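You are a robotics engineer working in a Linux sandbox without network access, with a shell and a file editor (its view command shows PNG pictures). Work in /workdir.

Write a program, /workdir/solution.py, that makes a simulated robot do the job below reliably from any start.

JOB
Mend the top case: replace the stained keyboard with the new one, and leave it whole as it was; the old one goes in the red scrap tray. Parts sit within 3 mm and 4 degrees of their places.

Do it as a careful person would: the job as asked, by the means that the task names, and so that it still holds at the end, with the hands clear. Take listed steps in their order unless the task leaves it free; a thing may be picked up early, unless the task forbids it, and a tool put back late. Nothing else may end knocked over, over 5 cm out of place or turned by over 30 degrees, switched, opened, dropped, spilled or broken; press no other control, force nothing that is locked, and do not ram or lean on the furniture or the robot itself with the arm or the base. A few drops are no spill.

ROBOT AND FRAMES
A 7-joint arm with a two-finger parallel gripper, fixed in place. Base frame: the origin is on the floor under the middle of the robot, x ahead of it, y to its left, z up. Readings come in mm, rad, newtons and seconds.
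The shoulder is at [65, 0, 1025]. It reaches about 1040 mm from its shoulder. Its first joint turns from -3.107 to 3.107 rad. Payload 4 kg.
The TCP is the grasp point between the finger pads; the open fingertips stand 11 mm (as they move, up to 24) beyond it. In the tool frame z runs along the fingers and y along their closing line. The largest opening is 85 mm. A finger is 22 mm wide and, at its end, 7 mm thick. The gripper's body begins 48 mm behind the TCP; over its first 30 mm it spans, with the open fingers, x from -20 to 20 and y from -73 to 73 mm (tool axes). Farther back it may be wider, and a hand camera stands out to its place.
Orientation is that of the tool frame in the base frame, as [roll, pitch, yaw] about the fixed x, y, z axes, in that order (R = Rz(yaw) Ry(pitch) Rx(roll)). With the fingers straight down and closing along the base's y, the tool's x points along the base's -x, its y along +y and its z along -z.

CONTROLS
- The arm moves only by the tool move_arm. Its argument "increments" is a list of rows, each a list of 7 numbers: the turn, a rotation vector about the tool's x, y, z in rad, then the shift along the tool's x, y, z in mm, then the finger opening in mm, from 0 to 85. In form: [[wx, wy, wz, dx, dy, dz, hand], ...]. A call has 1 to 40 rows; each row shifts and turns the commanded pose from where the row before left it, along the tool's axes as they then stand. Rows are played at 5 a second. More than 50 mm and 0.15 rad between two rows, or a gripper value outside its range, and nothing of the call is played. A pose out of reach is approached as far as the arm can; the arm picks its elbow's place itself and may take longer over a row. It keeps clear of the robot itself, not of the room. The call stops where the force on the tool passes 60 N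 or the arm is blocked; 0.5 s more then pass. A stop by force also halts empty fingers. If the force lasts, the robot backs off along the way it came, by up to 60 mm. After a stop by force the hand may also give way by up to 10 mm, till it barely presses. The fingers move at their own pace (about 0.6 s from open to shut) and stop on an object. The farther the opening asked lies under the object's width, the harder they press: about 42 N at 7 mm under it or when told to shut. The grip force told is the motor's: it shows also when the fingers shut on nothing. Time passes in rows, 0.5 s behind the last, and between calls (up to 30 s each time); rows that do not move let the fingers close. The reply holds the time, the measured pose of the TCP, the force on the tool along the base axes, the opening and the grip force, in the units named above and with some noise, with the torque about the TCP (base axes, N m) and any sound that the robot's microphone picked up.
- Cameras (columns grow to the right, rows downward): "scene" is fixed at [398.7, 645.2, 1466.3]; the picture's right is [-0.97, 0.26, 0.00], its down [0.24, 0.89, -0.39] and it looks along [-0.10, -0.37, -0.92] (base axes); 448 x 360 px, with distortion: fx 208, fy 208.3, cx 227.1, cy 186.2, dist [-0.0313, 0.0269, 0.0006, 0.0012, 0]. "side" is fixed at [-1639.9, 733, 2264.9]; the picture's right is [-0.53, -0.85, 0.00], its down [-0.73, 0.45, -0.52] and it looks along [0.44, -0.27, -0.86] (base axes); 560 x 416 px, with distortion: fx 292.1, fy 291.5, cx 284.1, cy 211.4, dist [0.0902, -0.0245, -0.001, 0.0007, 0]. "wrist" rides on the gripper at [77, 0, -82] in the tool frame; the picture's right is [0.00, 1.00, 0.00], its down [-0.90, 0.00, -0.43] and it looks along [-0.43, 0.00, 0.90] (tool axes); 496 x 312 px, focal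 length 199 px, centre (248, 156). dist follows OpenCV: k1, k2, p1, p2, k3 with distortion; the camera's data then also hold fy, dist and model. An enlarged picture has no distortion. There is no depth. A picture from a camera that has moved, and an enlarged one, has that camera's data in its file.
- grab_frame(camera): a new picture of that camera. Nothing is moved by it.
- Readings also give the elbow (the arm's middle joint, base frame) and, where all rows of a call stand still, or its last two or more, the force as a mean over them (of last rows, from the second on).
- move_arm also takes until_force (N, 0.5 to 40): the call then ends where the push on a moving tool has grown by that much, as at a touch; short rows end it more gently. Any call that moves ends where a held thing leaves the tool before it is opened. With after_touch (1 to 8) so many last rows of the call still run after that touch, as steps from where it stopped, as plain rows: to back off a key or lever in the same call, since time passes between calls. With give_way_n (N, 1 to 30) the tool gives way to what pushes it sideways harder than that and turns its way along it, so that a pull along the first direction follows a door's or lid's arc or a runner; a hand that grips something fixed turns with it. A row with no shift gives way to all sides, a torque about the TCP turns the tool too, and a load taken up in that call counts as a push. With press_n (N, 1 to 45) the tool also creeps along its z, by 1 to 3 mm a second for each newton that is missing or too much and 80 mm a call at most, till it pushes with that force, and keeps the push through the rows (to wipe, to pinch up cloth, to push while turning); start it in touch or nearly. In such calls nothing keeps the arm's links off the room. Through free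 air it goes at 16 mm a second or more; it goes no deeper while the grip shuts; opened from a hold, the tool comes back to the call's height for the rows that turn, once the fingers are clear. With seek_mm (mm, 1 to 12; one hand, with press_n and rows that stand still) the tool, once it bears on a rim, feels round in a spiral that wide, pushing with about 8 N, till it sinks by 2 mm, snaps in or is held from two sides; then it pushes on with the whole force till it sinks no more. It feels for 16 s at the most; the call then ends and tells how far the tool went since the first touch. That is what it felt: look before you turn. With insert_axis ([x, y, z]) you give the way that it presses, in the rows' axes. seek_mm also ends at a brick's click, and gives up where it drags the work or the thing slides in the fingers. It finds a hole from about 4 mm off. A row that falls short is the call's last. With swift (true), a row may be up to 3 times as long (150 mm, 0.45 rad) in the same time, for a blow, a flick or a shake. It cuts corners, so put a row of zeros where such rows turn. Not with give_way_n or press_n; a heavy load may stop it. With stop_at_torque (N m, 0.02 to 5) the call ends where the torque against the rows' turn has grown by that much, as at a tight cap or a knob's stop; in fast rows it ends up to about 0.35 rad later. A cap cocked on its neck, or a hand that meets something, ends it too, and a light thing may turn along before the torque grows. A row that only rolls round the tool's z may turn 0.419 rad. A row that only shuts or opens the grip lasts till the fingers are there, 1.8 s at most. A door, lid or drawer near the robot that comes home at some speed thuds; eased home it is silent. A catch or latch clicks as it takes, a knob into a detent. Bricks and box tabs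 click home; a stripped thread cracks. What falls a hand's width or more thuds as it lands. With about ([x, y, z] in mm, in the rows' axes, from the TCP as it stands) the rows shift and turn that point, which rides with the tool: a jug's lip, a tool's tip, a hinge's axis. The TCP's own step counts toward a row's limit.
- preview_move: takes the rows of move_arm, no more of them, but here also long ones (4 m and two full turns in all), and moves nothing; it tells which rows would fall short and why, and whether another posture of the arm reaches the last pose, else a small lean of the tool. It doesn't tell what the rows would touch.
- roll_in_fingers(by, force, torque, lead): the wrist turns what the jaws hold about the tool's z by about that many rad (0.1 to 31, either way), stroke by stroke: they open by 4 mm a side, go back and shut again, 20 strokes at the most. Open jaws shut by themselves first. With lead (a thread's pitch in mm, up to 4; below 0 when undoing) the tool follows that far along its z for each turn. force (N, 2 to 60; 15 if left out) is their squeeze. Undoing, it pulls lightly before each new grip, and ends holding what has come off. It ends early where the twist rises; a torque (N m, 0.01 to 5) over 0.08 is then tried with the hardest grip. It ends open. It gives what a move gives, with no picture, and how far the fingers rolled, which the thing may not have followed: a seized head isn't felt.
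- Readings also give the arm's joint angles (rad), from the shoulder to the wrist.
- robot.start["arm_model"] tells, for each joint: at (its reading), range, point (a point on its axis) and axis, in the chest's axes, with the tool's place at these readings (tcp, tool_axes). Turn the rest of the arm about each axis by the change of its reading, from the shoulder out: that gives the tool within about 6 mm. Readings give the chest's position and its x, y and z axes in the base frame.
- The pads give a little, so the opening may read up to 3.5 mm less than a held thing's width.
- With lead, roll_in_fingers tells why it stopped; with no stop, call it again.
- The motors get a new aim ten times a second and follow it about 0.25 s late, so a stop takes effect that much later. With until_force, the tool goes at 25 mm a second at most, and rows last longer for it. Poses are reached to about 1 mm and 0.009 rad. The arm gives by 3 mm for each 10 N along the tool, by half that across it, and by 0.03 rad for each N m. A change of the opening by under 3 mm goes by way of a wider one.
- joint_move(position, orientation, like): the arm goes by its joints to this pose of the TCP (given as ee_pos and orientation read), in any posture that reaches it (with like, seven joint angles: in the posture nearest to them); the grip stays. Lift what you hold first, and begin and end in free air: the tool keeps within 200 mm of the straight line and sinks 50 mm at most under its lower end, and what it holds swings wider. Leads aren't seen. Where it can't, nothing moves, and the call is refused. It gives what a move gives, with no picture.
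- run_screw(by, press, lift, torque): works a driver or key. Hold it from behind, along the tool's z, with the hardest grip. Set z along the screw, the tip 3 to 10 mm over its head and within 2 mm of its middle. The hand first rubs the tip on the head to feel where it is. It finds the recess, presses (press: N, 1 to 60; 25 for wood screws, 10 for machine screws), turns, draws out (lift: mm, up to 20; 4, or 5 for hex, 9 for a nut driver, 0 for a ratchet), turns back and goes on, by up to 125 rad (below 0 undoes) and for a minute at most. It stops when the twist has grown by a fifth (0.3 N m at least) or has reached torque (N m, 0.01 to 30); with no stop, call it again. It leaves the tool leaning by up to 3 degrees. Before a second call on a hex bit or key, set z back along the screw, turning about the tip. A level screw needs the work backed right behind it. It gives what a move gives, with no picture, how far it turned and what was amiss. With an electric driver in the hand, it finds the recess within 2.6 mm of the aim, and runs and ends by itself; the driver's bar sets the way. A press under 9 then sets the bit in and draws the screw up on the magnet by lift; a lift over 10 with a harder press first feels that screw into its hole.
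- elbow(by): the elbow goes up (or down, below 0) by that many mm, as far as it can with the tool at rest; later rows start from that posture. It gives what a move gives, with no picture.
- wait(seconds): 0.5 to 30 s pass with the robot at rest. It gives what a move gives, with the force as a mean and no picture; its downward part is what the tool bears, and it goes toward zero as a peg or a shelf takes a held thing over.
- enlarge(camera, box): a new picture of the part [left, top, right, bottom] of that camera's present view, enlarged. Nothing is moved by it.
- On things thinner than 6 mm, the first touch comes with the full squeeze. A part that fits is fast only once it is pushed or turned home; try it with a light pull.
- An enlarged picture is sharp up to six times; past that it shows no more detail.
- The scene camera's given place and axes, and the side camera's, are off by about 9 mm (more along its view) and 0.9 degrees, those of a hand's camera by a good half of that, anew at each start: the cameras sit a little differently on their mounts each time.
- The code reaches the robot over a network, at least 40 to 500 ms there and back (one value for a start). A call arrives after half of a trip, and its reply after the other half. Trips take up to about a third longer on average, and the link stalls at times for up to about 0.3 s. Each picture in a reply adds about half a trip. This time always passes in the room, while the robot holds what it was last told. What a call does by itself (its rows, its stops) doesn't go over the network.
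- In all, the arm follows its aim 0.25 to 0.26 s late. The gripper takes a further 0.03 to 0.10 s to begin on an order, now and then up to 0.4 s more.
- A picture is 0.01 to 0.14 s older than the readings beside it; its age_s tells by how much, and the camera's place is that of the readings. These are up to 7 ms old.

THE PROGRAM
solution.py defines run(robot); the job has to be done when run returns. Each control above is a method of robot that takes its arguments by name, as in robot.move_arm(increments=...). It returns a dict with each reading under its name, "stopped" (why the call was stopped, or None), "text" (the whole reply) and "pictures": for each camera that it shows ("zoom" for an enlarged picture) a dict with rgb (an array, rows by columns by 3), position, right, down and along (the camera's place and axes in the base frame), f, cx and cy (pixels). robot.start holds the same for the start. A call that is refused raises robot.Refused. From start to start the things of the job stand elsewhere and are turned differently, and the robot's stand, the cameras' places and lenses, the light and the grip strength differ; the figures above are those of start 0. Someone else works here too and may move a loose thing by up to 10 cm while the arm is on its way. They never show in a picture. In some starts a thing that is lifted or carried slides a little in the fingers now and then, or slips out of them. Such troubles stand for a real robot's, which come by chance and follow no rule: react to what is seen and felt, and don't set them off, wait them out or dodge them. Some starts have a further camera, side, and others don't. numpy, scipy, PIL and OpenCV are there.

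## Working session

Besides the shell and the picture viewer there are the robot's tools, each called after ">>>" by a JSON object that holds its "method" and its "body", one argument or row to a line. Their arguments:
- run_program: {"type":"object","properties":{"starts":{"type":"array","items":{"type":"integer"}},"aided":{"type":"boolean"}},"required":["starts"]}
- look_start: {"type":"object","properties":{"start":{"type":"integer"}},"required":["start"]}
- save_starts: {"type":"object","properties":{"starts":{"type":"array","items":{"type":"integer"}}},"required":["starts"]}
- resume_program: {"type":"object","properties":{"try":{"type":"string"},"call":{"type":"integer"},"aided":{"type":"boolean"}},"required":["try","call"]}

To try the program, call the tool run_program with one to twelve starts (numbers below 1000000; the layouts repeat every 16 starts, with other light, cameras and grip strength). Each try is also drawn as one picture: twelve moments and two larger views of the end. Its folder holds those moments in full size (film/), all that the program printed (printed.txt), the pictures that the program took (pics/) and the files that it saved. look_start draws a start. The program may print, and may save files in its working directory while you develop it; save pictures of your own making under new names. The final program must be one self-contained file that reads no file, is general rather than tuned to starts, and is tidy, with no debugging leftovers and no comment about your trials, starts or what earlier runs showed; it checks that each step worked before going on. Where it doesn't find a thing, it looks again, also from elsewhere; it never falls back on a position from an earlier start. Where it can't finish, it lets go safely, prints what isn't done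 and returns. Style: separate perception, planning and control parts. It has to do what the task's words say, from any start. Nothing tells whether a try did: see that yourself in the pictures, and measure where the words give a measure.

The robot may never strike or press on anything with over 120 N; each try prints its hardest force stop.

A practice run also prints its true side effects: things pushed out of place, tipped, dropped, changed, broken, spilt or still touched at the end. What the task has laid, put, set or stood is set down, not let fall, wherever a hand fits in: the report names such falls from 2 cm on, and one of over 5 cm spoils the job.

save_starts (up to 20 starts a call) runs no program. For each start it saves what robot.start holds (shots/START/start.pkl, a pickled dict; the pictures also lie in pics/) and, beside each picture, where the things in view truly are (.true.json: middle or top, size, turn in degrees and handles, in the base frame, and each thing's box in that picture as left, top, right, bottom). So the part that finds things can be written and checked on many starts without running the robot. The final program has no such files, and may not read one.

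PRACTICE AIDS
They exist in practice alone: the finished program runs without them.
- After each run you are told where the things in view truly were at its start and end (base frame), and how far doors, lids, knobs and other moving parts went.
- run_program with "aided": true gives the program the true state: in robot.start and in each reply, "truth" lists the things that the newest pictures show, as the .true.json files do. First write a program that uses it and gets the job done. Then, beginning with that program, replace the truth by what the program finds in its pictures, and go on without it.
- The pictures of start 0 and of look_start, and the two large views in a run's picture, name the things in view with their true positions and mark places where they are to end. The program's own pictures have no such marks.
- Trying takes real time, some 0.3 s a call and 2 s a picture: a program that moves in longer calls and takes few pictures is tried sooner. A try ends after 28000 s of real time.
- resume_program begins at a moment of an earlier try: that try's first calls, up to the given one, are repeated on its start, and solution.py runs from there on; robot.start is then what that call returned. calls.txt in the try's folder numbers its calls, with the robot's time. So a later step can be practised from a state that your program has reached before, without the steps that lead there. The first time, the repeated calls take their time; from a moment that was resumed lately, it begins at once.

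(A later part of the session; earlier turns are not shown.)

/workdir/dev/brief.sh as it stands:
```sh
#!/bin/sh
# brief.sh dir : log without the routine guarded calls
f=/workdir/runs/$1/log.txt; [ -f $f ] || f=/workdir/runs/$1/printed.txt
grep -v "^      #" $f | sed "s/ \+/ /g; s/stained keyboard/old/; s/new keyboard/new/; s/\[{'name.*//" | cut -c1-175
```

```bash
cd /workdir; dev/brief.sh 019_start3 | grep -vE "identify|cal |holder" | cut -c1-140; echo; dev/brief.sh 019_start15 | grep -vE "identify|cal |holder" | cut -c1-140 | head -80
```

```text
 v20 cap near left cap True 0.92 [-163.7 -43.75 17.5 ] y90.00 rp[0. 0.] | true-est xy [-0. 0.3] yaw -0.1 tilt 0 z [762.0, 773.0]
 v21 cap near left cap True 1.00 [-107.99 -81.71 8.6 ] y90.00 rp[0. 0.] | true-est xy [-0.1 0. ] yaw -0.1 tilt 0 z [753.0, 764.0]
PLAN [-56. -88. 8.6] y7.41 rp[0. 0.]
 v22 cap near left cap True 0.96 [-107.84 -81.76 8.6 ] y90.00 rp[0. 0.] | true-est xy [-0.1 0.2] yaw -0.1 tilt 0 z [753.0, 764.0]
 located near left cap upright [-56.72 -87.31 8.67] y90.00 rp[0. 0.] | true-est xy [0.4 0.3] yaw 6.9 tilt 0 z [753.0, 764.0]
TIP
 v30 cap near left cap True 1.00 [-56.52 -87.17 8.67] y7.41 rp[0. 0.] | true-est xy [0.3 0.5] yaw -0.5 tilt 0 z [753.0, 764.0]
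 located near left cap lying down [-58.24 -88.91 9.88] y-171.15 rp[0. 0.] | true-est xy [ 0. -0.2] yaw 0.1 tilt 90 z [751.0, 767.0]
 v38 cap near left cap True 0.96 [-57.28 -88.45 9.88] y8.97 rp[0. 0.] | true-est xy [-0.4 0.8] yaw -0.0 tilt 90 z [751.0, 767.0]
 located near left cap upside down [-59.57 -89.44 9.59] y90.00 rp[0. 0.] | true-est xy [ 0.6 -0.5] yaw 24.9 tilt 180 z [753.0, 764.0]
 v46 cap near left cap True 0.81 [-58.93 -89.16 9.59] y7.41 rp[0. 0.] | true-est xy [0.3 0.1] yaw 17.5 tilt 180 z [753.0, 764.0]
 located near left cap lying down [-64.71 -91.45 9.27] y-12.21 rp[0. 0.] | true-est xy [ 0.6 -0.7] yaw 21.1 tilt 87 z [751.0, 767.0]
 v54 cap near left cap True 0.50 [-65.86 -89.88 9.27] y-26.06 rp[0. 0.] | true-est xy [-1. -1.8] yaw 35.0 tilt 87 z [751.0, 767.0]
 take FAILED near left cap
 located near left cap lying down [-65.78 -90.74 9.29] y-175.51 rp[0. 0.] | true-est xy [-0.1 0.3] yaw 0.4 tilt 90 z [751.0, 767.0]
 v62 cap near left cap True 0.92 [-65.82 -90.38 9.29] y4.36 rp[0. 0.] | true-est xy [-0.5 0.2] yaw 0.6 tilt 90 z [751.0, 767.0]
 located near left cap upright [-70.39 -89.5 8.53] y90.00 rp[0. 0.] | true-est xy [ 0.6 -0.4] yaw -12.1 tilt 0 z [753.0, 764.0]
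 v70 cap near left cap True 1.00 [-70.37 -89.65 8.53] y90.00 rp[0. 0.] | true-est xy [ 0.8 -0.3] yaw -12.1 tilt 0 z [753.0, 764.0]
 v71 cap near left cap True 1.00 [-107.15 -81.01 8.6 ] y90.00 rp[0. 0.] | true-est xy [ 0.2 -0.1] yaw -13.1 tilt 0 z [753.0, 764.0]
 v72 cap near right cap True 1.00 [163.96 -44.28 15.9 ] y90.00 rp[0. 0.] | true-est xy [ 0.1 -0.1] yaw -0.1 tilt 0 z [760.0, 771.0]
DROPPED near right cap
 located near right cap lying down [146.72 -81.74 9.04] y-96.04 rp[0. 0.] | true-est xy [ 0.6 -0.3] yaw 1.0 tilt 87 z [751.0, 767.0]
 v80 cap near right cap True 0.92 [146.75 -81.85 9.04] y-96.23 rp[0. 0.] | true-est xy [ 0.7 -0.2] yaw 1.2 tilt 87 z [751.0, 767.0]
 located near right cap lying down [-55.85 -87.4 9.31] y-173.33 rp[0. 0.] | true-est xy [0.5 0.2] yaw 1.3 tilt 87 z [751.0, 767.0]
 v88 cap near right cap True 1.00 [-56.09 -87.15 9.31] y6.70 rp[0. 0.] | true-est xy [ 0.3 -0.1] yaw 1.2 tilt 87 z [751.0, 767.0]
 located near right cap upright [-57.67 -86.81 8.47] y90.00 rp[0. 0.] | true-est xy [-0.1 0.4] yaw 24.9 tilt 0 z [753.0, 764.0]
 v96 cap near right cap True 1.00 [-57.65 -86.99 8.47] y90.00 rp[0. 0.] | true-est xy [0.1 0.4] yaw 24.9 tilt 0 z [753.0, 764.0]
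 v97 cap near right cap True 1.00 [107.77 -82.7 8.6 ] y90.00 rp[0. 0.] | true-est xy [ 0.6 -0.2] yaw 24.9 tilt 0 z [753.0, 764.0]
 v98 cap far right cap True 1.00 [164.18 43.58 15.9 ] y90.00 rp[0. 0.] | true-est xy [0.3 0. ] yaw -0.1 tilt 0 z [760.0, 771.0]
DROPPED far right cap
 located far right cap upright [159. -11.13 15.71] y90.00 rp[0. 0.] | true-est xy [-0. -0.1] yaw -1.1 tilt 0 z [760.0, 771.0]
 v106 cap far right cap True 1.00 [159. -10.95 15.71] y90.00 rp[0. 0.] | true-est xy [-0.2 -0.1] yaw -1.1 tilt 0 z [760.0, 771.0]
 v107 cap far right cap True 1.00 [147.01 -82.15 8.6 ] y90.00 rp[0. 0.] | true-est xy [0. 0.] yaw -1.1 tilt 0 z [753.0, 764.0]
 v108 cap far left cap True 1.00 [-164.01 44.11 17.5 ] y90.00 rp[0. 0.] | true-est xy [ 0.1 -0.1] yaw -0.1 tilt 0 z [762.0, 773.0]
DROPPED far left cap
 located far left cap upright [-154.12 -94.5 8.56] y90.00 rp[0. 0.] | true-est xy [-0.3 -0.1] yaw 9.9 tilt 0 z [753.0, 764.0]
 v116 cap far left cap True 0.96 [-153.99 -94.73 8.56] y90.00 rp[0. 0.] | true-est xy [-0. 0.1] yaw 9.9 tilt 0 z [753.0, 764.0]
 v117 cap far left cap True 1.00 [-148.57 -80.91 8.6 ] y90.00 rp[0. 0.] | true-est xy [ 0.1 -0.5] yaw 9.9 tilt 0 z [753.0, 764.0]
 v119 cap near left cap True 0.96 [-107.02 -80.95 8.6 ] y90.00 rp[0. 0.] | true-est xy [ 0.1 -0. ] yaw -13.1 tilt 0 z [753.0, 764.0]
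 v120 cap far left cap True 1.00 [-148.34 -80.77 8.6 ] y90.00 rp[0. 0.] | true-est xy [ 0. -0.3] yaw 9.9 tilt 0 z [753.0, 764.0]
 v121 cap far right cap True 1.00 [146.79 -81.91 8.6 ] y90.00 rp[0. 0.] | true-est xy [-0.2 -0.2] yaw -1.1 tilt 0 z [753.0, 764.0]
 v122 cap near right cap True 1.00 [107.62 -82.8 8.6 ] y90.00 rp[0. 0.] | true-est xy [ 0.7 -0.4] yaw 24.9 tilt 0 z [753.0, 764.0]
END clock 873.2 calls 446 views 122 cpu 54 max q [1.24 1.09 1.28 2.48 1.03 1.59 1.93] min elbow 1220.8

 v20 cap near left cap True 0.96 [-164.58 -44.18 17.5 ] y90.00 rp[0. 0.] | true-est xy [1. 0.1] yaw -0.0 tilt 0 z [762.0, 773.0]
 v21 cap near left cap True 0.88 [-107.82 -81.18 8.6 ] y90.00 rp[0. 0.] | true-est xy [1. 0.4] yaw -0.0 tilt 0 z [753.0, 764.0]
PLAN [-56. -88. 8.6] y21.29 rp[0. 0.]
 v22 cap near left cap True 0.88 [-107.92 -81. 8.6 ] y90.00 rp[0. 0.] | true-est xy [1. 0.2] yaw -0.0 tilt 0 z [753.0, 764.0]
 located near left cap upright [-56. -87.89 8.73] y90.00 rp[0. 0.] | true-est xy [ 0.1 -0.3] yaw 21.0 tilt 0 z [753.0, 764.0]
TIP
 v30 cap near left cap True 0.88 [-56.35 -87.69 8.73] y21.29 rp[0. 0.] | true-est xy [ 0.2 -0.6] yaw -0.3 tilt 0 z [753.0, 764.0]
 located near left cap lying down [-61.47 -88.76 9.17] y-158.83 rp[0. 0.] | true-est xy [0.6 0.5] yaw 0.8 tilt 87 z [751.0, 767.0]
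 v38 cap near left cap True 0.88 [-61.72 -88.51 9.17] y20.52 rp[0. 0.] | true-est xy [0.6 0.1] yaw 1.4 tilt 87 z [751.0, 767.0]
 located near left cap upside down [-63.53 -89.57 9.38] y90.00 rp[0. 0.] | true-est xy [ 0.6 -0.4] yaw -0.0 tilt 180 z [753.0, 764.0]
 v46 cap near left cap True 0.85 [-63.41 -88.95 9.38] y21.29 rp[0. 0.] | true-est xy [ 0.1 -0.7] yaw -21.3 tilt 180 z [753.0, 764.0]
 located near left cap lying down [-70.97 -91.1 9.89] y-161.50 rp[0. 0.] | true-est xy [ 1. -0.6] yaw 1.5 tilt 87 z [751.0, 767.0]
 v54 cap near left cap True 0.79 [-70.45 -90.47 9.89] y18.71 rp[0. 0.] | true-est xy [ 0.1 -0.6] yaw 1.2 tilt 87 z [751.0, 767.0]
 located near left cap upright [-72.73 -90.87 8.71] y90.00 rp[0. 0.] | true-est xy [1. 0.] yaw 41.0 tilt 0 z [753.0, 764.0]
 v62 cap near left cap True 1.00 [-72.72 -90.86 8.71] y90.00 rp[0. 0.] | true-est xy [1. 0.] yaw 41.0 tilt 0 z [753.0, 764.0]
 v63 cap near left cap True 1.00 [-108.51 -80.97 8.6 ] y90.00 rp[0. 0.] | true-est xy [ 0.4 -0.2] yaw 41.0 tilt 0 z [753.0, 764.0]
 v64 cap near right cap True 0.96 [163.74 -44.15 15.9 ] y90.00 rp[0. 0.] | true-est xy [0.7 0.1] yaw -0.0 tilt 0 z [760.0, 771.0]
DROPPED near right cap
 located near right cap upright [151.29 -79.02 8.65] y90.00 rp[0. 0.] | true-est xy [ 0.1 -0. ] yaw -1.0 tilt 0 z [753.0, 764.0]
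 v72 cap near right cap True 1.00 [151.34 -79.04 8.65] y90.00 rp[0. 0.] | true-est xy [ 0.1 -0. ] yaw -1.0 tilt 0 z [753.0, 764.0]
 v73 cap near right cap True 1.00 [108.73 -80.76 8.6 ] y90.00 rp[0. 0.] | true-est xy [0.5 0.1] yaw -1.0 tilt 0 z [753.0, 764.0]
 v74 cap far right cap True 0.92 [163.88 43.94 15.9 ] y90.00 rp[0. 0.] | true-est xy [ 0.4 -0.2] yaw -0.0 tilt 0 z [760.0, 771.0]
DROPPED far right cap
 located far right cap upright [158.8 -10.76 15.6 ] y90.00 rp[0. 0.] | true-est xy [ 0.6 -0. ] yaw 4.0 tilt 0 z [760.0, 771.0]
 v82 cap far right cap True 1.00 [158.72 -10.67 15.6 ] y90.00 rp[0. 0.] | true-est xy [ 0.6 -0.2] yaw 4.0 tilt 0 z [760.0, 771.0]
 v83 cap far right cap True 1.00 [145.65 -82.17 8.6 ] y90.00 rp[0. 0.] | true-est xy [0.4 0.2] yaw 4.0 tilt 0 z [753.0, 764.0]
 v84 cap far left cap True 1.00 [-164.16 44.15 17.5 ] y90.00 rp[0. 0.] | true-est xy [ 0.3 -0.1] yaw -0.0 tilt 0 z [762.0, 773.0]
DROPPED far left cap
 located far left cap lying down [-134.66 -68.65 9.01] y153.95 rp[0. 0.] | true-est xy [ 0.2 -0.4] yaw 0.0 tilt 90 z [751.0, 767.0]
 v92 cap far left cap True 0.96 [-134.67 -68.54 9.01] y153.78 rp[0. 0.] | true-est xy [ 0.1 -0.5] yaw 0.2 tilt 90 z [751.0, 767.0]
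 take FAILED far left cap
 located far left cap lying down [-134.57 -68.67 8.91] y153.96 rp[0. 0.] | true-est xy [ 0.1 -0.4] yaw -0.0 tilt 90 z [751.0, 767.0]
 v100 cap far left cap True 1.00 [-134.62 -68.85 8.91] y153.67 rp[0. 0.] | true-est xy [ 0.3 -0.3] yaw 0.3 tilt 90 z [751.0, 767.0]
 take FAILED far left cap
 located far left cap lying down [-134.64 -68.72 9.34] y154.23 rp[0. 0.] | true-est xy [ 0.2 -0.4] yaw -0.3 tilt 90 z [751.0, 767.0]
 v108 cap far left cap True 1.00 [-134.71 -68.53 9.34] y153.46 rp[0. 0.] | true-est xy [ 0.1 -0.6] yaw 0.5 tilt 90 z [751.0, 767.0]
 take FAILED far left cap
 located far left cap lying down [-134.68 -68.63 9.47] y-25.76 rp[0. 0.] | true-est xy [ 0.2 -0.5] yaw -0.3 tilt 90 z [751.0, 767.0]
 v116 cap far left cap True 1.00 [-134.51 -68.27 9.47] y-26.48 rp[0. 0.] | true-est xy [-0.2 -0.6] yaw 0.4 tilt 90 z [751.0, 767.0]
 take FAILED far left cap
 located far left cap lying down [-134.57 -68.66 9.1 ] y154.24 rp[0. 0.] | true-est xy [ 0.1 -0.4] yaw -0.3 tilt 90 z [751.0, 767.0]
 v124 cap far left cap True 1.00 [-134.75 -68.81 9.1 ] y153.54 rp[0. 0.] | true-est xy [ 0.3 -0.4] yaw 0.4 tilt 90 z [751.0, 767.0]
 take FAILED far left cap
 located far left cap lying down [-134.75 -68.75 9.08] y153.84 rp[0. 0.] | true-est xy [ 0.3 -0.4] yaw 0.1 tilt 90 z [751.0, 767.0]
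 v132 cap far left cap True 1.00 [-134.75 -68.79 9.08] y153.49 rp[0. 0.] | true-est xy [ 0.3 -0.4] yaw 0.5 tilt 90 z [751.0, 767.0]
 take FAILED far left cap
 located far left cap lying down [-134.72 -68.83 9.21] y154.22 rp[0. 0.] | true-est xy [ 0.3 -0.4] yaw -0.3 tilt 90 z [751.0, 767.0]
 v140 cap far left cap True 1.00 [-134.52 -68.42 9.21] y153.64 rp[0. 0.] | true-est xy [-0.1 -0.5] yaw 0.3 tilt 90 z [751.0, 767.0]
 take FAILED far left cap
 located far left cap lying down [-134.6 -68.64 9.39] y154.24 rp[0. 0.] | true-est xy [ 0.1 -0.4] yaw -0.3 tilt 90 z [751.0, 767.0]
 v148 cap far left cap True 1.00 [-134.61 -68.27 9.39] y153.54 rp[0. 0.] | true-est xy [-0.1 -0.7] yaw 0.4 tilt 90 z [751.0, 767.0]
 take FAILED far left cap
 located far left cap lying down [-134.64 -68.65 9.53] y154.21 rp[0. 0.] | true-est xy [ 0.1 -0.4] yaw -0.2 tilt 90 z [751.0, 767.0]
 v156 cap far left cap True 1.00 [-134.59 -68.49 9.53] y153.61 rp[0. 0.] | true-est xy [-0. -0.5] yaw 0.4 tilt 90 z [751.0, 767.0]
 take FAILED far left cap
 located far left cap lying down [-134.76 -68.43 8.98] y153.87 rp[0. 0.] | true-est xy [0.1 0.3] yaw 0.1 tilt 90 z [751.0, 767.0]
 v164 cap far left cap True 1.00 [-135.04 -68.59 8.98] y153.16 rp[0. 0.] | true-est xy [0.4 0.2] yaw 0.8 tilt 90 z [751.0, 767.0]
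 take FAILED far left cap
 located far left cap lying down [-134.84 -68.34 9.69] y153.45 rp[0. 0.] | true-est xy [0.1 0.2] yaw 0.5 tilt 90 z [751.0, 767.0]
 v172 cap far left cap True 1.00 [-134.8 -68.25 9.69] y153.16 rp[0. 0.] | true-est xy [-0. 0.2] yaw 0.8 tilt 90 z [751.0, 767.0]
 take FAILED far left cap
 located far left cap lying down [-134.94 -68.42 9.72] y153.95 rp[0. 0.] | true-est xy [0.2 0.2] yaw 0.0 tilt 90 z [751.0, 767.0]
 v180 cap far left cap True 1.00 [-134.76 -67.88 9.72] y153.33 rp[0. 0.] | true-est xy [-0.3 -0.1] yaw 0.6 tilt 90 z [751.0, 767.0]
 take FAILED far left cap
 located far left cap lying down [-134.89 -68.33 9.22] y153.77 rp[0. 0.] | true-est xy [0.1 0.2] yaw 0.2 tilt 90 z [751.0, 767.0]
UNFINISHED the far left cap could not be stood on its spot
 v189 cap near left cap True 1.00 [-108.85 -80.95 8.6 ] y120.00 rp[0. 0.] | true-est xy [ 0.6 -0.5] yaw 11.0 tilt 0 z [753.0, 764.0]
 v190 cap far left cap True 0.96 [-134.85 -68.55 9.22] y153.18 rp[0. 0.] | true-est xy [0.2 0.4] yaw 0.8 tilt 90 z [751.0, 767.0]
 take FAILED far left cap
 located far left cap lying down [-134.79 -68.51 9.55] y153.41 rp[0. 0.] | true-est xy [0.1 0.4] yaw 0.6 tilt 90 z [751.0, 767.0]
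 v198 cap far left cap True 1.00 [-134.79 -68.2 9.55] y153.17 rp[0. 0.] | true-est xy [-0.1 0.1] yaw 0.8 tilt 90 z [751.0, 767.0]
 take FAILED far left cap
 located far left cap lying down [-134.85 -68.5 9.63] y153.68 rp[0. 0.] | true-est xy [0.2 0.3] yaw 0.3 tilt 90 z [751.0, 767.0]
 v206 cap far left cap True 1.00 [-134.78 -68.04 9.63] y153.18 rp[0. 0.] | true-est xy [-0.2 0. ] yaw 0.8 tilt 90 z [751.0, 767.0]
 take FAILED far left cap
 located far left cap lying down [-134.99 -68.44 9.3 ] y153.86 rp[0. 0.] | true-est xy [0.2 0.2] yaw 0.1 tilt 90 z [751.0, 767.0]
 v214 cap far left cap True 1.00 [-134.76 -68.24 9.3 ] y153.68 rp[0. 0.] | true-est xy [-0.1 0.2] yaw 0.3 tilt 90 z [751.0, 767.0]
 take FAILED far left cap
 located far left cap lying down [-134.82 -68.41 9.62] y153.76 rp[0. 0.] | true-est xy [0.1 0.3] yaw 0.2 tilt 90 z [751.0, 767.0]
 v222 cap far left cap True 1.00 [-134.76 -68.35 9.62] y153.32 rp[0. 0.] | true-est xy [0. 0.3] yaw 0.6 tilt 90 z [751.0, 767.0]
```

```bash
cd /workdir; ls; cat build.sh; wc -l src/*.py dev/*.py; cat src/a_geometry.py src/b_models.py
```

```text
build.sh
dev
pics
runs
shots
solution.py
src
start0
#!/bin/sh
# build.sh [dev]
cd /workdir
cat src/[a-g]_*.py > solution.py
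[ "$1" = dev ] && cat dev/shim.py >> solution.py
python3 -c "import ast;ast.parse(open('solution.py').read())" && wc -l solution.py
   103 src/a_geometry.py
    40 src/b_models.py
   221 src/c_see.py
   316 src/d_find.py
   167 src/e_plan.py
   145 src/f_control.py
   534 src/g_job.py
    35 dev/ba0.py
    44 dev/base.py
    21 dev/capset.py
    19 dev/exp.py
    18 dev/lib.py
    25 dev/maps.py
    32 dev/meas.py
    16 dev/mont.py
     0 dev/restore.py
    87 dev/shim.py
     5 dev/sub.py
    25 dev/t_cal.py
    16 dev/t_cal2.py
    47 dev/t_cap.py
    14 dev/t_cap2.py
    14 dev/t_cap3.py
    13 dev/t_cap4.py
    27 dev/t_cap5.py
    17 dev/t_cap6.py
    12 dev/t_find.py
     7 dev/t_geo.py
    21 dev/t_kb.py
    16 dev/t_parts.py
    11 dev/vs.py
    21 dev/x1.py
    26 dev/x2.py
    15 dev/x3.py
    17 dev/x4.py
    17 dev/x5.py
    17 dev/x6.py
  2181 total
"""Replace the stained keyboard of a laptop top case with the new one.

The stack comes apart from the top (four caps, bracket, backing plate, keyboard) and goes
together again in reverse. Lengths are in mm, angles in rad, poses are 4 x 4 matrices.
"""
from collections import namedtuple

import cv2
import numpy as np
from scipy import ndimage
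from scipy.optimize import least_squares
from scipy.spatial.transform import Rotation

inv = np.linalg.inv
norm = np.linalg.norm


class Unfinished(Exception):
    """The job cannot go on."""


# ======================================================================================
# Geometry
# ======================================================================================

def frame(rotation=np.eye(3), position=(0, 0, 0)):
    pose = np.eye(4)
    pose[:3, :3], pose[:3, 3] = rotation, position
    return pose


def twist(values):
    """Pose from a rotation vector followed by a shift."""
    return frame(Rotation.from_rotvec(values[:3]).as_matrix(), values[3:6])


def untwist(pose):
    return np.r_[Rotation.from_matrix(pose[:3, :3]).as_rotvec(), pose[:3, 3]]


def flat(x=0.0, y=0.0, z=0.0, yaw=0.0):
    return twist([0, 0, yaw, x, y, z])


def apply(pose, points):
    return np.asarray(points, float) @ pose[:3, :3].T + pose[:3, 3]


def raised(pose, by):
    return flat(z=by) @ pose


def level(pose, z):
    return flat(pose[0, 3], pose[1, 3], z, yaw_of(pose))


def apart(pose, other):
    """Distance between two poses as seen from above."""
    return norm(pose[:2, 3] - other[:2, 3])


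def yaw_of(pose):
    return np.arctan2(pose[1, 0], pose[0, 0])


def tilt_of(pose):
    return np.arccos(np.clip(pose[2, 2], -1, 1))


def wrap(angle):
    return (angle + np.pi) % (2 * np.pi) - np.pi


def unit(vectors):
    return vectors / np.maximum(norm(vectors, axis=-1, keepdims=True), 1e-9)


def corners(size):
    return np.array([[a * size[0] / 2, b * size[1] / 2, 0] for a in (-1, 1) for b in (-1, 1)])


def line_edge(start, end, piece):
    """Rows of middle, half tangent and outward normal; the inside lies to the left."""
    start, end = np.array(start, float), np.array(end, float)
    count = max(1, round(norm(end - start) / piece))
    half = (end - start) / (2 * count)
    outward = unit(np.cross(half, [0, 0, 1]))
    return np.array([[start + (2 * i + 1) * half, half, outward] for i in range(count)])


def box_edge(size, middle=(0, 0, 0), piece=16.0, rounding=2.0):
    x, y = size[0] / 2, size[1] / 2
    a, b = x - rounding, y - rounding
    sides = [((-a, -y), (a, -y)), ((x, -b), (x, b)), ((a, y), (-a, y)), ((-x, b), (-x, -b))]
    return np.vstack([line_edge(np.add([*p, 0], middle), np.add([*q, 0], middle), piece)
                      for p, q in sides])


def round_edge(radius, middle=(0, 0, 0), count=24, hole=False):
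    angles = np.arange(count) * 2 * np.pi / count
    out = np.stack([np.cos(angles), np.sin(angles), 0 * angles], 1)
    half = np.cross([0, 0, 1], out) * radius * np.pi / count
    return np.stack([middle + radius * out, half, -out if hole else out], 1)


# ======================================================================================
# What the things are like
# ======================================================================================

FINGER_REACH = 24.0        # from the TCP to the tips of nearly shut fingers
FINGER_WIDTH = 22.0
HANDLE_WIDTH = 12.0        # caps, ribs and tabs alike
READY_OPENING = 28.0

BLUE, RED, GREEN = (-1, 0, 1), (1, -1, 0), (-1, 1, 0)

# The case's frame lies in the middle of the keyboard bay, level with the top of the blue
# holder. Its x runs along the keyboard and its y points away from the palm rest.
USUAL_BENCH_HEIGHT = 740.0
BENCH, CASE_FLOOR, KEYBOARD_TOP, PLATE_TOP, BRACKET_TOP, PIN_TOP = -10.0, 3.0, 8.4, 9.9, 11.4, 19.5
HOLDER_SIZE, HOLDER_MIDDLE = (384, 264), (0, -30, 0)
HOLDER_EDGE = box_edge(HOLDER_SIZE, np.add(HOLDER_MIDDLE, [0, 0, -0.4]), piece=10, rounding=8)
TRACKPAD_BOARD = (0, -100, CASE_FLOOR)

TRAY_SIZE, TRAY_HEIGHT, TRAY_FLOOR = (350, 155), 24.0, 4.0
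TRAY_EDGE = box_edge(TRAY_SIZE, rounding=20)

# A cap's frame is level and lies in its middle. The x of a lying cap runs along its axis.
CAP_RADIUS, CAP_HEIGHT, CAP_ROUNDING = 6.2, 11.2, 0.8
CAP_SEATS = {'near right cap': (164, -44, 15.9), 'far right cap': (164, 44, 15.9),
             'far left cap': (-164, 44, 17.5), 'near left cap': (-164, -44, 17.5)}
UPRIGHT, LYING_DOWN, UPSIDE_DOWN = 'upright', 'lying down', 'upside down'
WALL_SIZE, WALL_MIDDLE = (356, 236), (0, -30, 0)

# A flat part's frame lies in the middle of its upper face, with x along its length and its
# handle. outline and holes are edge models.
Shape = namedtuple('Shape', 'size thickness handle handle_size holes seat')
KEYBOARD = Shape((310, 116), 5.4, (0, -22), (28, 16), None, flat(z=KEYBOARD_TOP))
PLATE = Shape((342, 112), 1.5, (0, 24), (89, 9.8), round_edge(18, (0, -22, 0), hole=True),
              flat(z=PLATE_TOP))
BRACKET = Shape((120, 40), 1.5, (0, -7), (48, 9.5),
                np.vstack([round_edge(3.1, (x, 11, 0), 10, hole=True) for x in (-44, 44)]),
                flat(-153, 0, BRACKET_TOP, np.pi / 2))
```

```bash
cd /workdir; cat src/c_see.py
```

```text
# ======================================================================================
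# Perception: pictures
# ======================================================================================

def camera_pose(picture):
    axes = np.stack([picture['right'], picture['down'], picture['along']], 1)
    return frame(Rotation.from_matrix(axes).as_matrix(), picture['position'])


class HandCamera:
    """The wrist camera's mount as given, and the correction that calibration finds."""

    def __init__(self, mount):
        self.mount = mount
        self.correction = np.eye(4)
        self.doubt = 7.0

    def in_tool(self):
        return self.mount @ self.correction


class View:
    """A picture that tells its colour at points of the room."""

    def __init__(self, picture, hand=None, opening=0.0):
        self.rgb = np.asarray(picture['rgb'], np.float32)
        self.given = camera_pose(picture)
        self.focal = np.array([picture['f'], picture.get('fy', picture['f'])], float)
        self.centre = np.array([picture['cx'], picture['cy']], float)
        self.distortion = picture.get('dist')
        self.hand, self.opening = hand, opening
        self.left_out = []         # pose and size of patches that are to be taken as not shown

    @property
    def pose(self):
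        return self.given @ self.hand.correction if self.hand else self.given

    @property
    def tool(self):
        return self.given @ inv(self.hand.mount)

    def pixels(self, points):
        local = apply(inv(self.pose), points)
        xy = local[..., :2] / np.maximum(local[..., 2:], 1e-3)
        if self.distortion is not None:
            k1, k2, p1, p2, k3 = self.distortion
            xy = np.clip(xy, -2, 2)
            x, y = xy[..., 0], xy[..., 1]
            r2 = x * x + y * y
            gain = np.where(r2 < 3, 1 + r2 * (k1 + r2 * (k2 + r2 * k3)), 9)
            xy = np.stack([x * gain + 2 * p1 * x * y + p2 * (r2 + 2 * x * x),
                           y * gain + 2 * p2 * x * y + p1 * (r2 + 2 * y * y)], -1)
        return np.clip(xy * self.focal + self.centre, -1e4, 1e4)

    def behind_gripper(self, points):
        """True where the line of sight crosses the outline of the narrowly opened fingers."""
        eye = self.hand.in_tool()[:3, 3]
        local = apply(inv(self.tool), points)
        rays = local - eye
        hits = eye + rays * ((eye[0] - FINGER_WIDTH / 2) / np.maximum(-rays[..., :1], 1e-3))
        y, z = np.abs(hits[..., 1]) - self.hand.doubt, hits[..., 2] - self.hand.doubt
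        half = self.opening / 2
        outline = np.interp(z, [-62, -27, -17, -14, 11, 13, 21],
                            [62 + half / 3, half + 34, half + 30, half + 13, half + 12,
                             half + 7, half + 7])
        between = (np.abs(local[..., 1]) < half - 1) & (z > -15)
        return (z < 21) & (y < outline) & ~between

    def sample(self, points):
        """Colours at a grid of points, and which of them the picture shows."""
        points = np.asarray(points, float)
        at = (self.pixels(points) - 0.5).astype(np.float32)
        height, width = self.rgb.shape[:2]
        shown = ((at >= 1) & (at <= [width - 2, height - 2])).all(-1)
        if self.hand:
            shown &= ~self.behind_gripper(points)
        for pose, size in self.left_out:
            shown &= (2 * np.abs(apply(inv(pose), points)[..., :2]) > size).any(-1)
        rows = at.reshape(-1, at.shape[-2], 2)
        colours = cv2.remap(self.rgb, rows, None, cv2.INTER_CUBIC, borderMode=cv2.BORDER_REPLICATE)
        return colours.reshape(points.shape), shown

    def grain(self, points):
        """Width of a pixel at these points."""
        return apply(inv(self.pose), points)[..., 2] / self.focal[0]

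    def plan(self, pose, size, scale):
        """The xy plane of a pose, drawn true to scale: x by columns and y by rows."""
        x, y = (np.arange(-round(s / 2 / scale), round(s / 2 / scale) + 1) * scale for s in size)
        return self.sample(apply(pose, np.stack([*np.meshgrid(x, y), np.zeros((len(y), len(x)))], -1)))


# ======================================================================================
# Perception: fitting poses
# ======================================================================================

# Model points, each seen on a plane through the camera (normals in the camera's axes).
Marks = namedtuple('Marks', 'view points planes grain tried')
Fit = namedtuple('Fit', 'pose support')


def sight_planes(view, pose, points, along, across):
    to_camera = inv(view.pose) @ pose
    turn = to_camera[:3, :3].T
    planes = unit(np.cross(apply(to_camera, points), along @ turn))
    return planes * np.sign(np.sum(planes * (across @ turn), 1, keepdims=True))


def peak_offset(before, peak, after):
    return np.clip(0.5 * (after - before) / np.maximum(2 * peak - before - after, 1e-9), -1, 1)


def rate_of_change(profiles):
    return 3 * ndimage.gaussian_filter1d(profiles, 1.5, axis=1, order=1, mode='nearest')


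def change_of_hue(profiles):
    """Counts a change of hue for more than one of brightness, which a shadow also makes."""
    slope = rate_of_change(150 * np.log(np.maximum(profiles, 0) + 20))
    grey = slope.mean(2)
    return np.hypot(grey, 4 * norm(slope - grey[..., None], axis=2))


def fading(tint):
    return lambda profiles: -rate_of_change(profiles) @ unit(np.array(tint, float))


# Going outward, an edge is the first peak of contrast that has this share of the highest one.
EdgeKind = namedtuple('EdgeKind', 'contrast share')
END_OF_BLUE, END_OF_RED = EdgeKind(fading(BLUE), 1), EdgeKind(fading(RED), 1)
END_OF_HUE = EdgeKind(change_of_hue, 1)
END_OF_FACE = EdgeKind(lambda profiles: norm(rate_of_change(profiles), axis=2), 0.3)


def edge_marks(view, pose, edge, span, kind):
    """Looks up to span to either side of each piece of a model edge for its picture."""
    grain = view.grain(apply(pose, edge[:, 0]))
    edge, grain = edge[grain > 0], grain[grain > 0]
    if not len(edge):
        return Marks(view, np.zeros((0, 3)), np.zeros((0, 3)), grain, 0)
    middle, half, outward = edge[:, 0], edge[:, 1], edge[:, 2]
    pixel = np.median(grain)
    step = max(pixel / 3, span / 60)
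    across = np.arange(-np.ceil(span / step) - 5, np.ceil(span / step) + 6) * step
    along = np.linspace(-0.9, 0.9, 9)
    grid = (middle[:, None, None] + along[:, None, None] * half[:, None, None]
            + across[:, None] * outward[:, None, None])
    colours, shown = view.sample(apply(pose, grid))
    shown = shown.all(1)
    slope = kind.contrast(np.median(colours, 1))
    inner = slope[:, 1:-1]
    peaks = (inner >= slope[:, :-2]) & (inner > slope[:, 2:]) & (np.abs(across[1:-1]) <= span)
    strength = np.where(peaks & shown[:, :-2] & shown[:, 2:], inner, 0)
    clear = strength >= np.maximum(kind.share * strength.max(1, keepdims=True), 3.0)
    in_view = shown[:, np.abs(across) <= min(span, 3 * pixel)].all(1)
    rows = np.flatnonzero(clear.any(1) & in_view)
    at = clear[rows].argmax(1) + 1
    shift = across[at] + step * peak_offset(*(slope[rows, at + i] for i in (-1, 0, 1)))
    seen = middle[rows] + shift[:, None] * outward[rows]
    return Marks(view, middle[rows], sight_planes(view, pose, seen, half[rows], outward[rows]),
                 grain[rows], in_view.sum())


def misfit(marks, pose, correction=None):
    """Distance of each model point from its plane, in pixels."""
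    camera = marks.view.pose if correction is None else marks.view.given @ correction
    off = np.sum(marks.planes * apply(inv(camera) @ pose, marks.points), 1)
    return off / np.hypot(marks.grain, 0.25)


def robust_solve(residuals, priors, count, width):
    """Least squares that gives up on residuals far beyond width."""
    values = np.zeros(count)
    for scale in (4 * width, 2 * width, width):
        weights = 1 / (1 + (residuals(values) / scale) ** 2)
        values = least_squares(lambda v: np.r_[weights * residuals(v) / width, priors(v)], values,
                               x_scale='jac', max_nfev=6).x
    return values


def fit_pose(views, guess, measure, spans, slack):
    """Refines a pose. slack is how far each of its six values may be expected to be off."""
    pose, marks = guess, []
    for span in spans:
        marks = [measure(view, pose, span) for view in views]
        if sum(len(m.points) for m in marks) < 6:
            return Fit(guess, 0.0)
        start = pose
        change = robust_solve(
            lambda v: np.concatenate([misfit(m, start @ twist(v)) for m in marks]),
            lambda v: untwist(inv(guess) @ start @ twist(v)) / slack, 6,
            max(0.4, 0.15 * span / np.median(np.concatenate([m.grain for m in marks]))))
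        pose = start @ twist(change)
    agree = sum((np.abs(misfit(m, pose)) < 0.8).sum() for m in marks)
    return Fit(pose, agree / max(sum(m.tried for m in marks), 12))


def calibrate(views, case, hand, spans, height_slack):
    """Finds the hand camera's true mount and the case's pose together, from the holder's edge."""
    spread, height = 0.0, case[2, 3]
    for span in spans:
        marks = [edge_marks(view, case, HOLDER_EDGE, span, END_OF_BLUE) for view in views]
        start, correction = case, hand.correction

        def residuals(v):
            pose, mount = start @ flat(*v[:4]), correction @ twist(v[4:10])
            return np.concatenate([misfit(m, pose, mount) + spread + v[10] for m in marks])

        def priors(v):
            mount = untwist(correction @ twist(v[4:10]))
            return np.r_[mount / [0.03, 0.03, 0.03, 10, 10, 20], (spread + v[10]) / 0.1,
                         (start[2, 3] + v[2] - height) / height_slack]

        values = robust_solve(residuals, priors, 11, max(0.3, 0.15 * span))
        support = (np.abs(residuals(values)) < 0.8).sum() / max(sum(m.tried for m in marks), 1)
        case, hand.correction = start @ flat(*values[:4]), correction @ twist(values[4:10])
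        spread += values[10]
    hand.doubt = 2.0
    return Fit(case, support)
```

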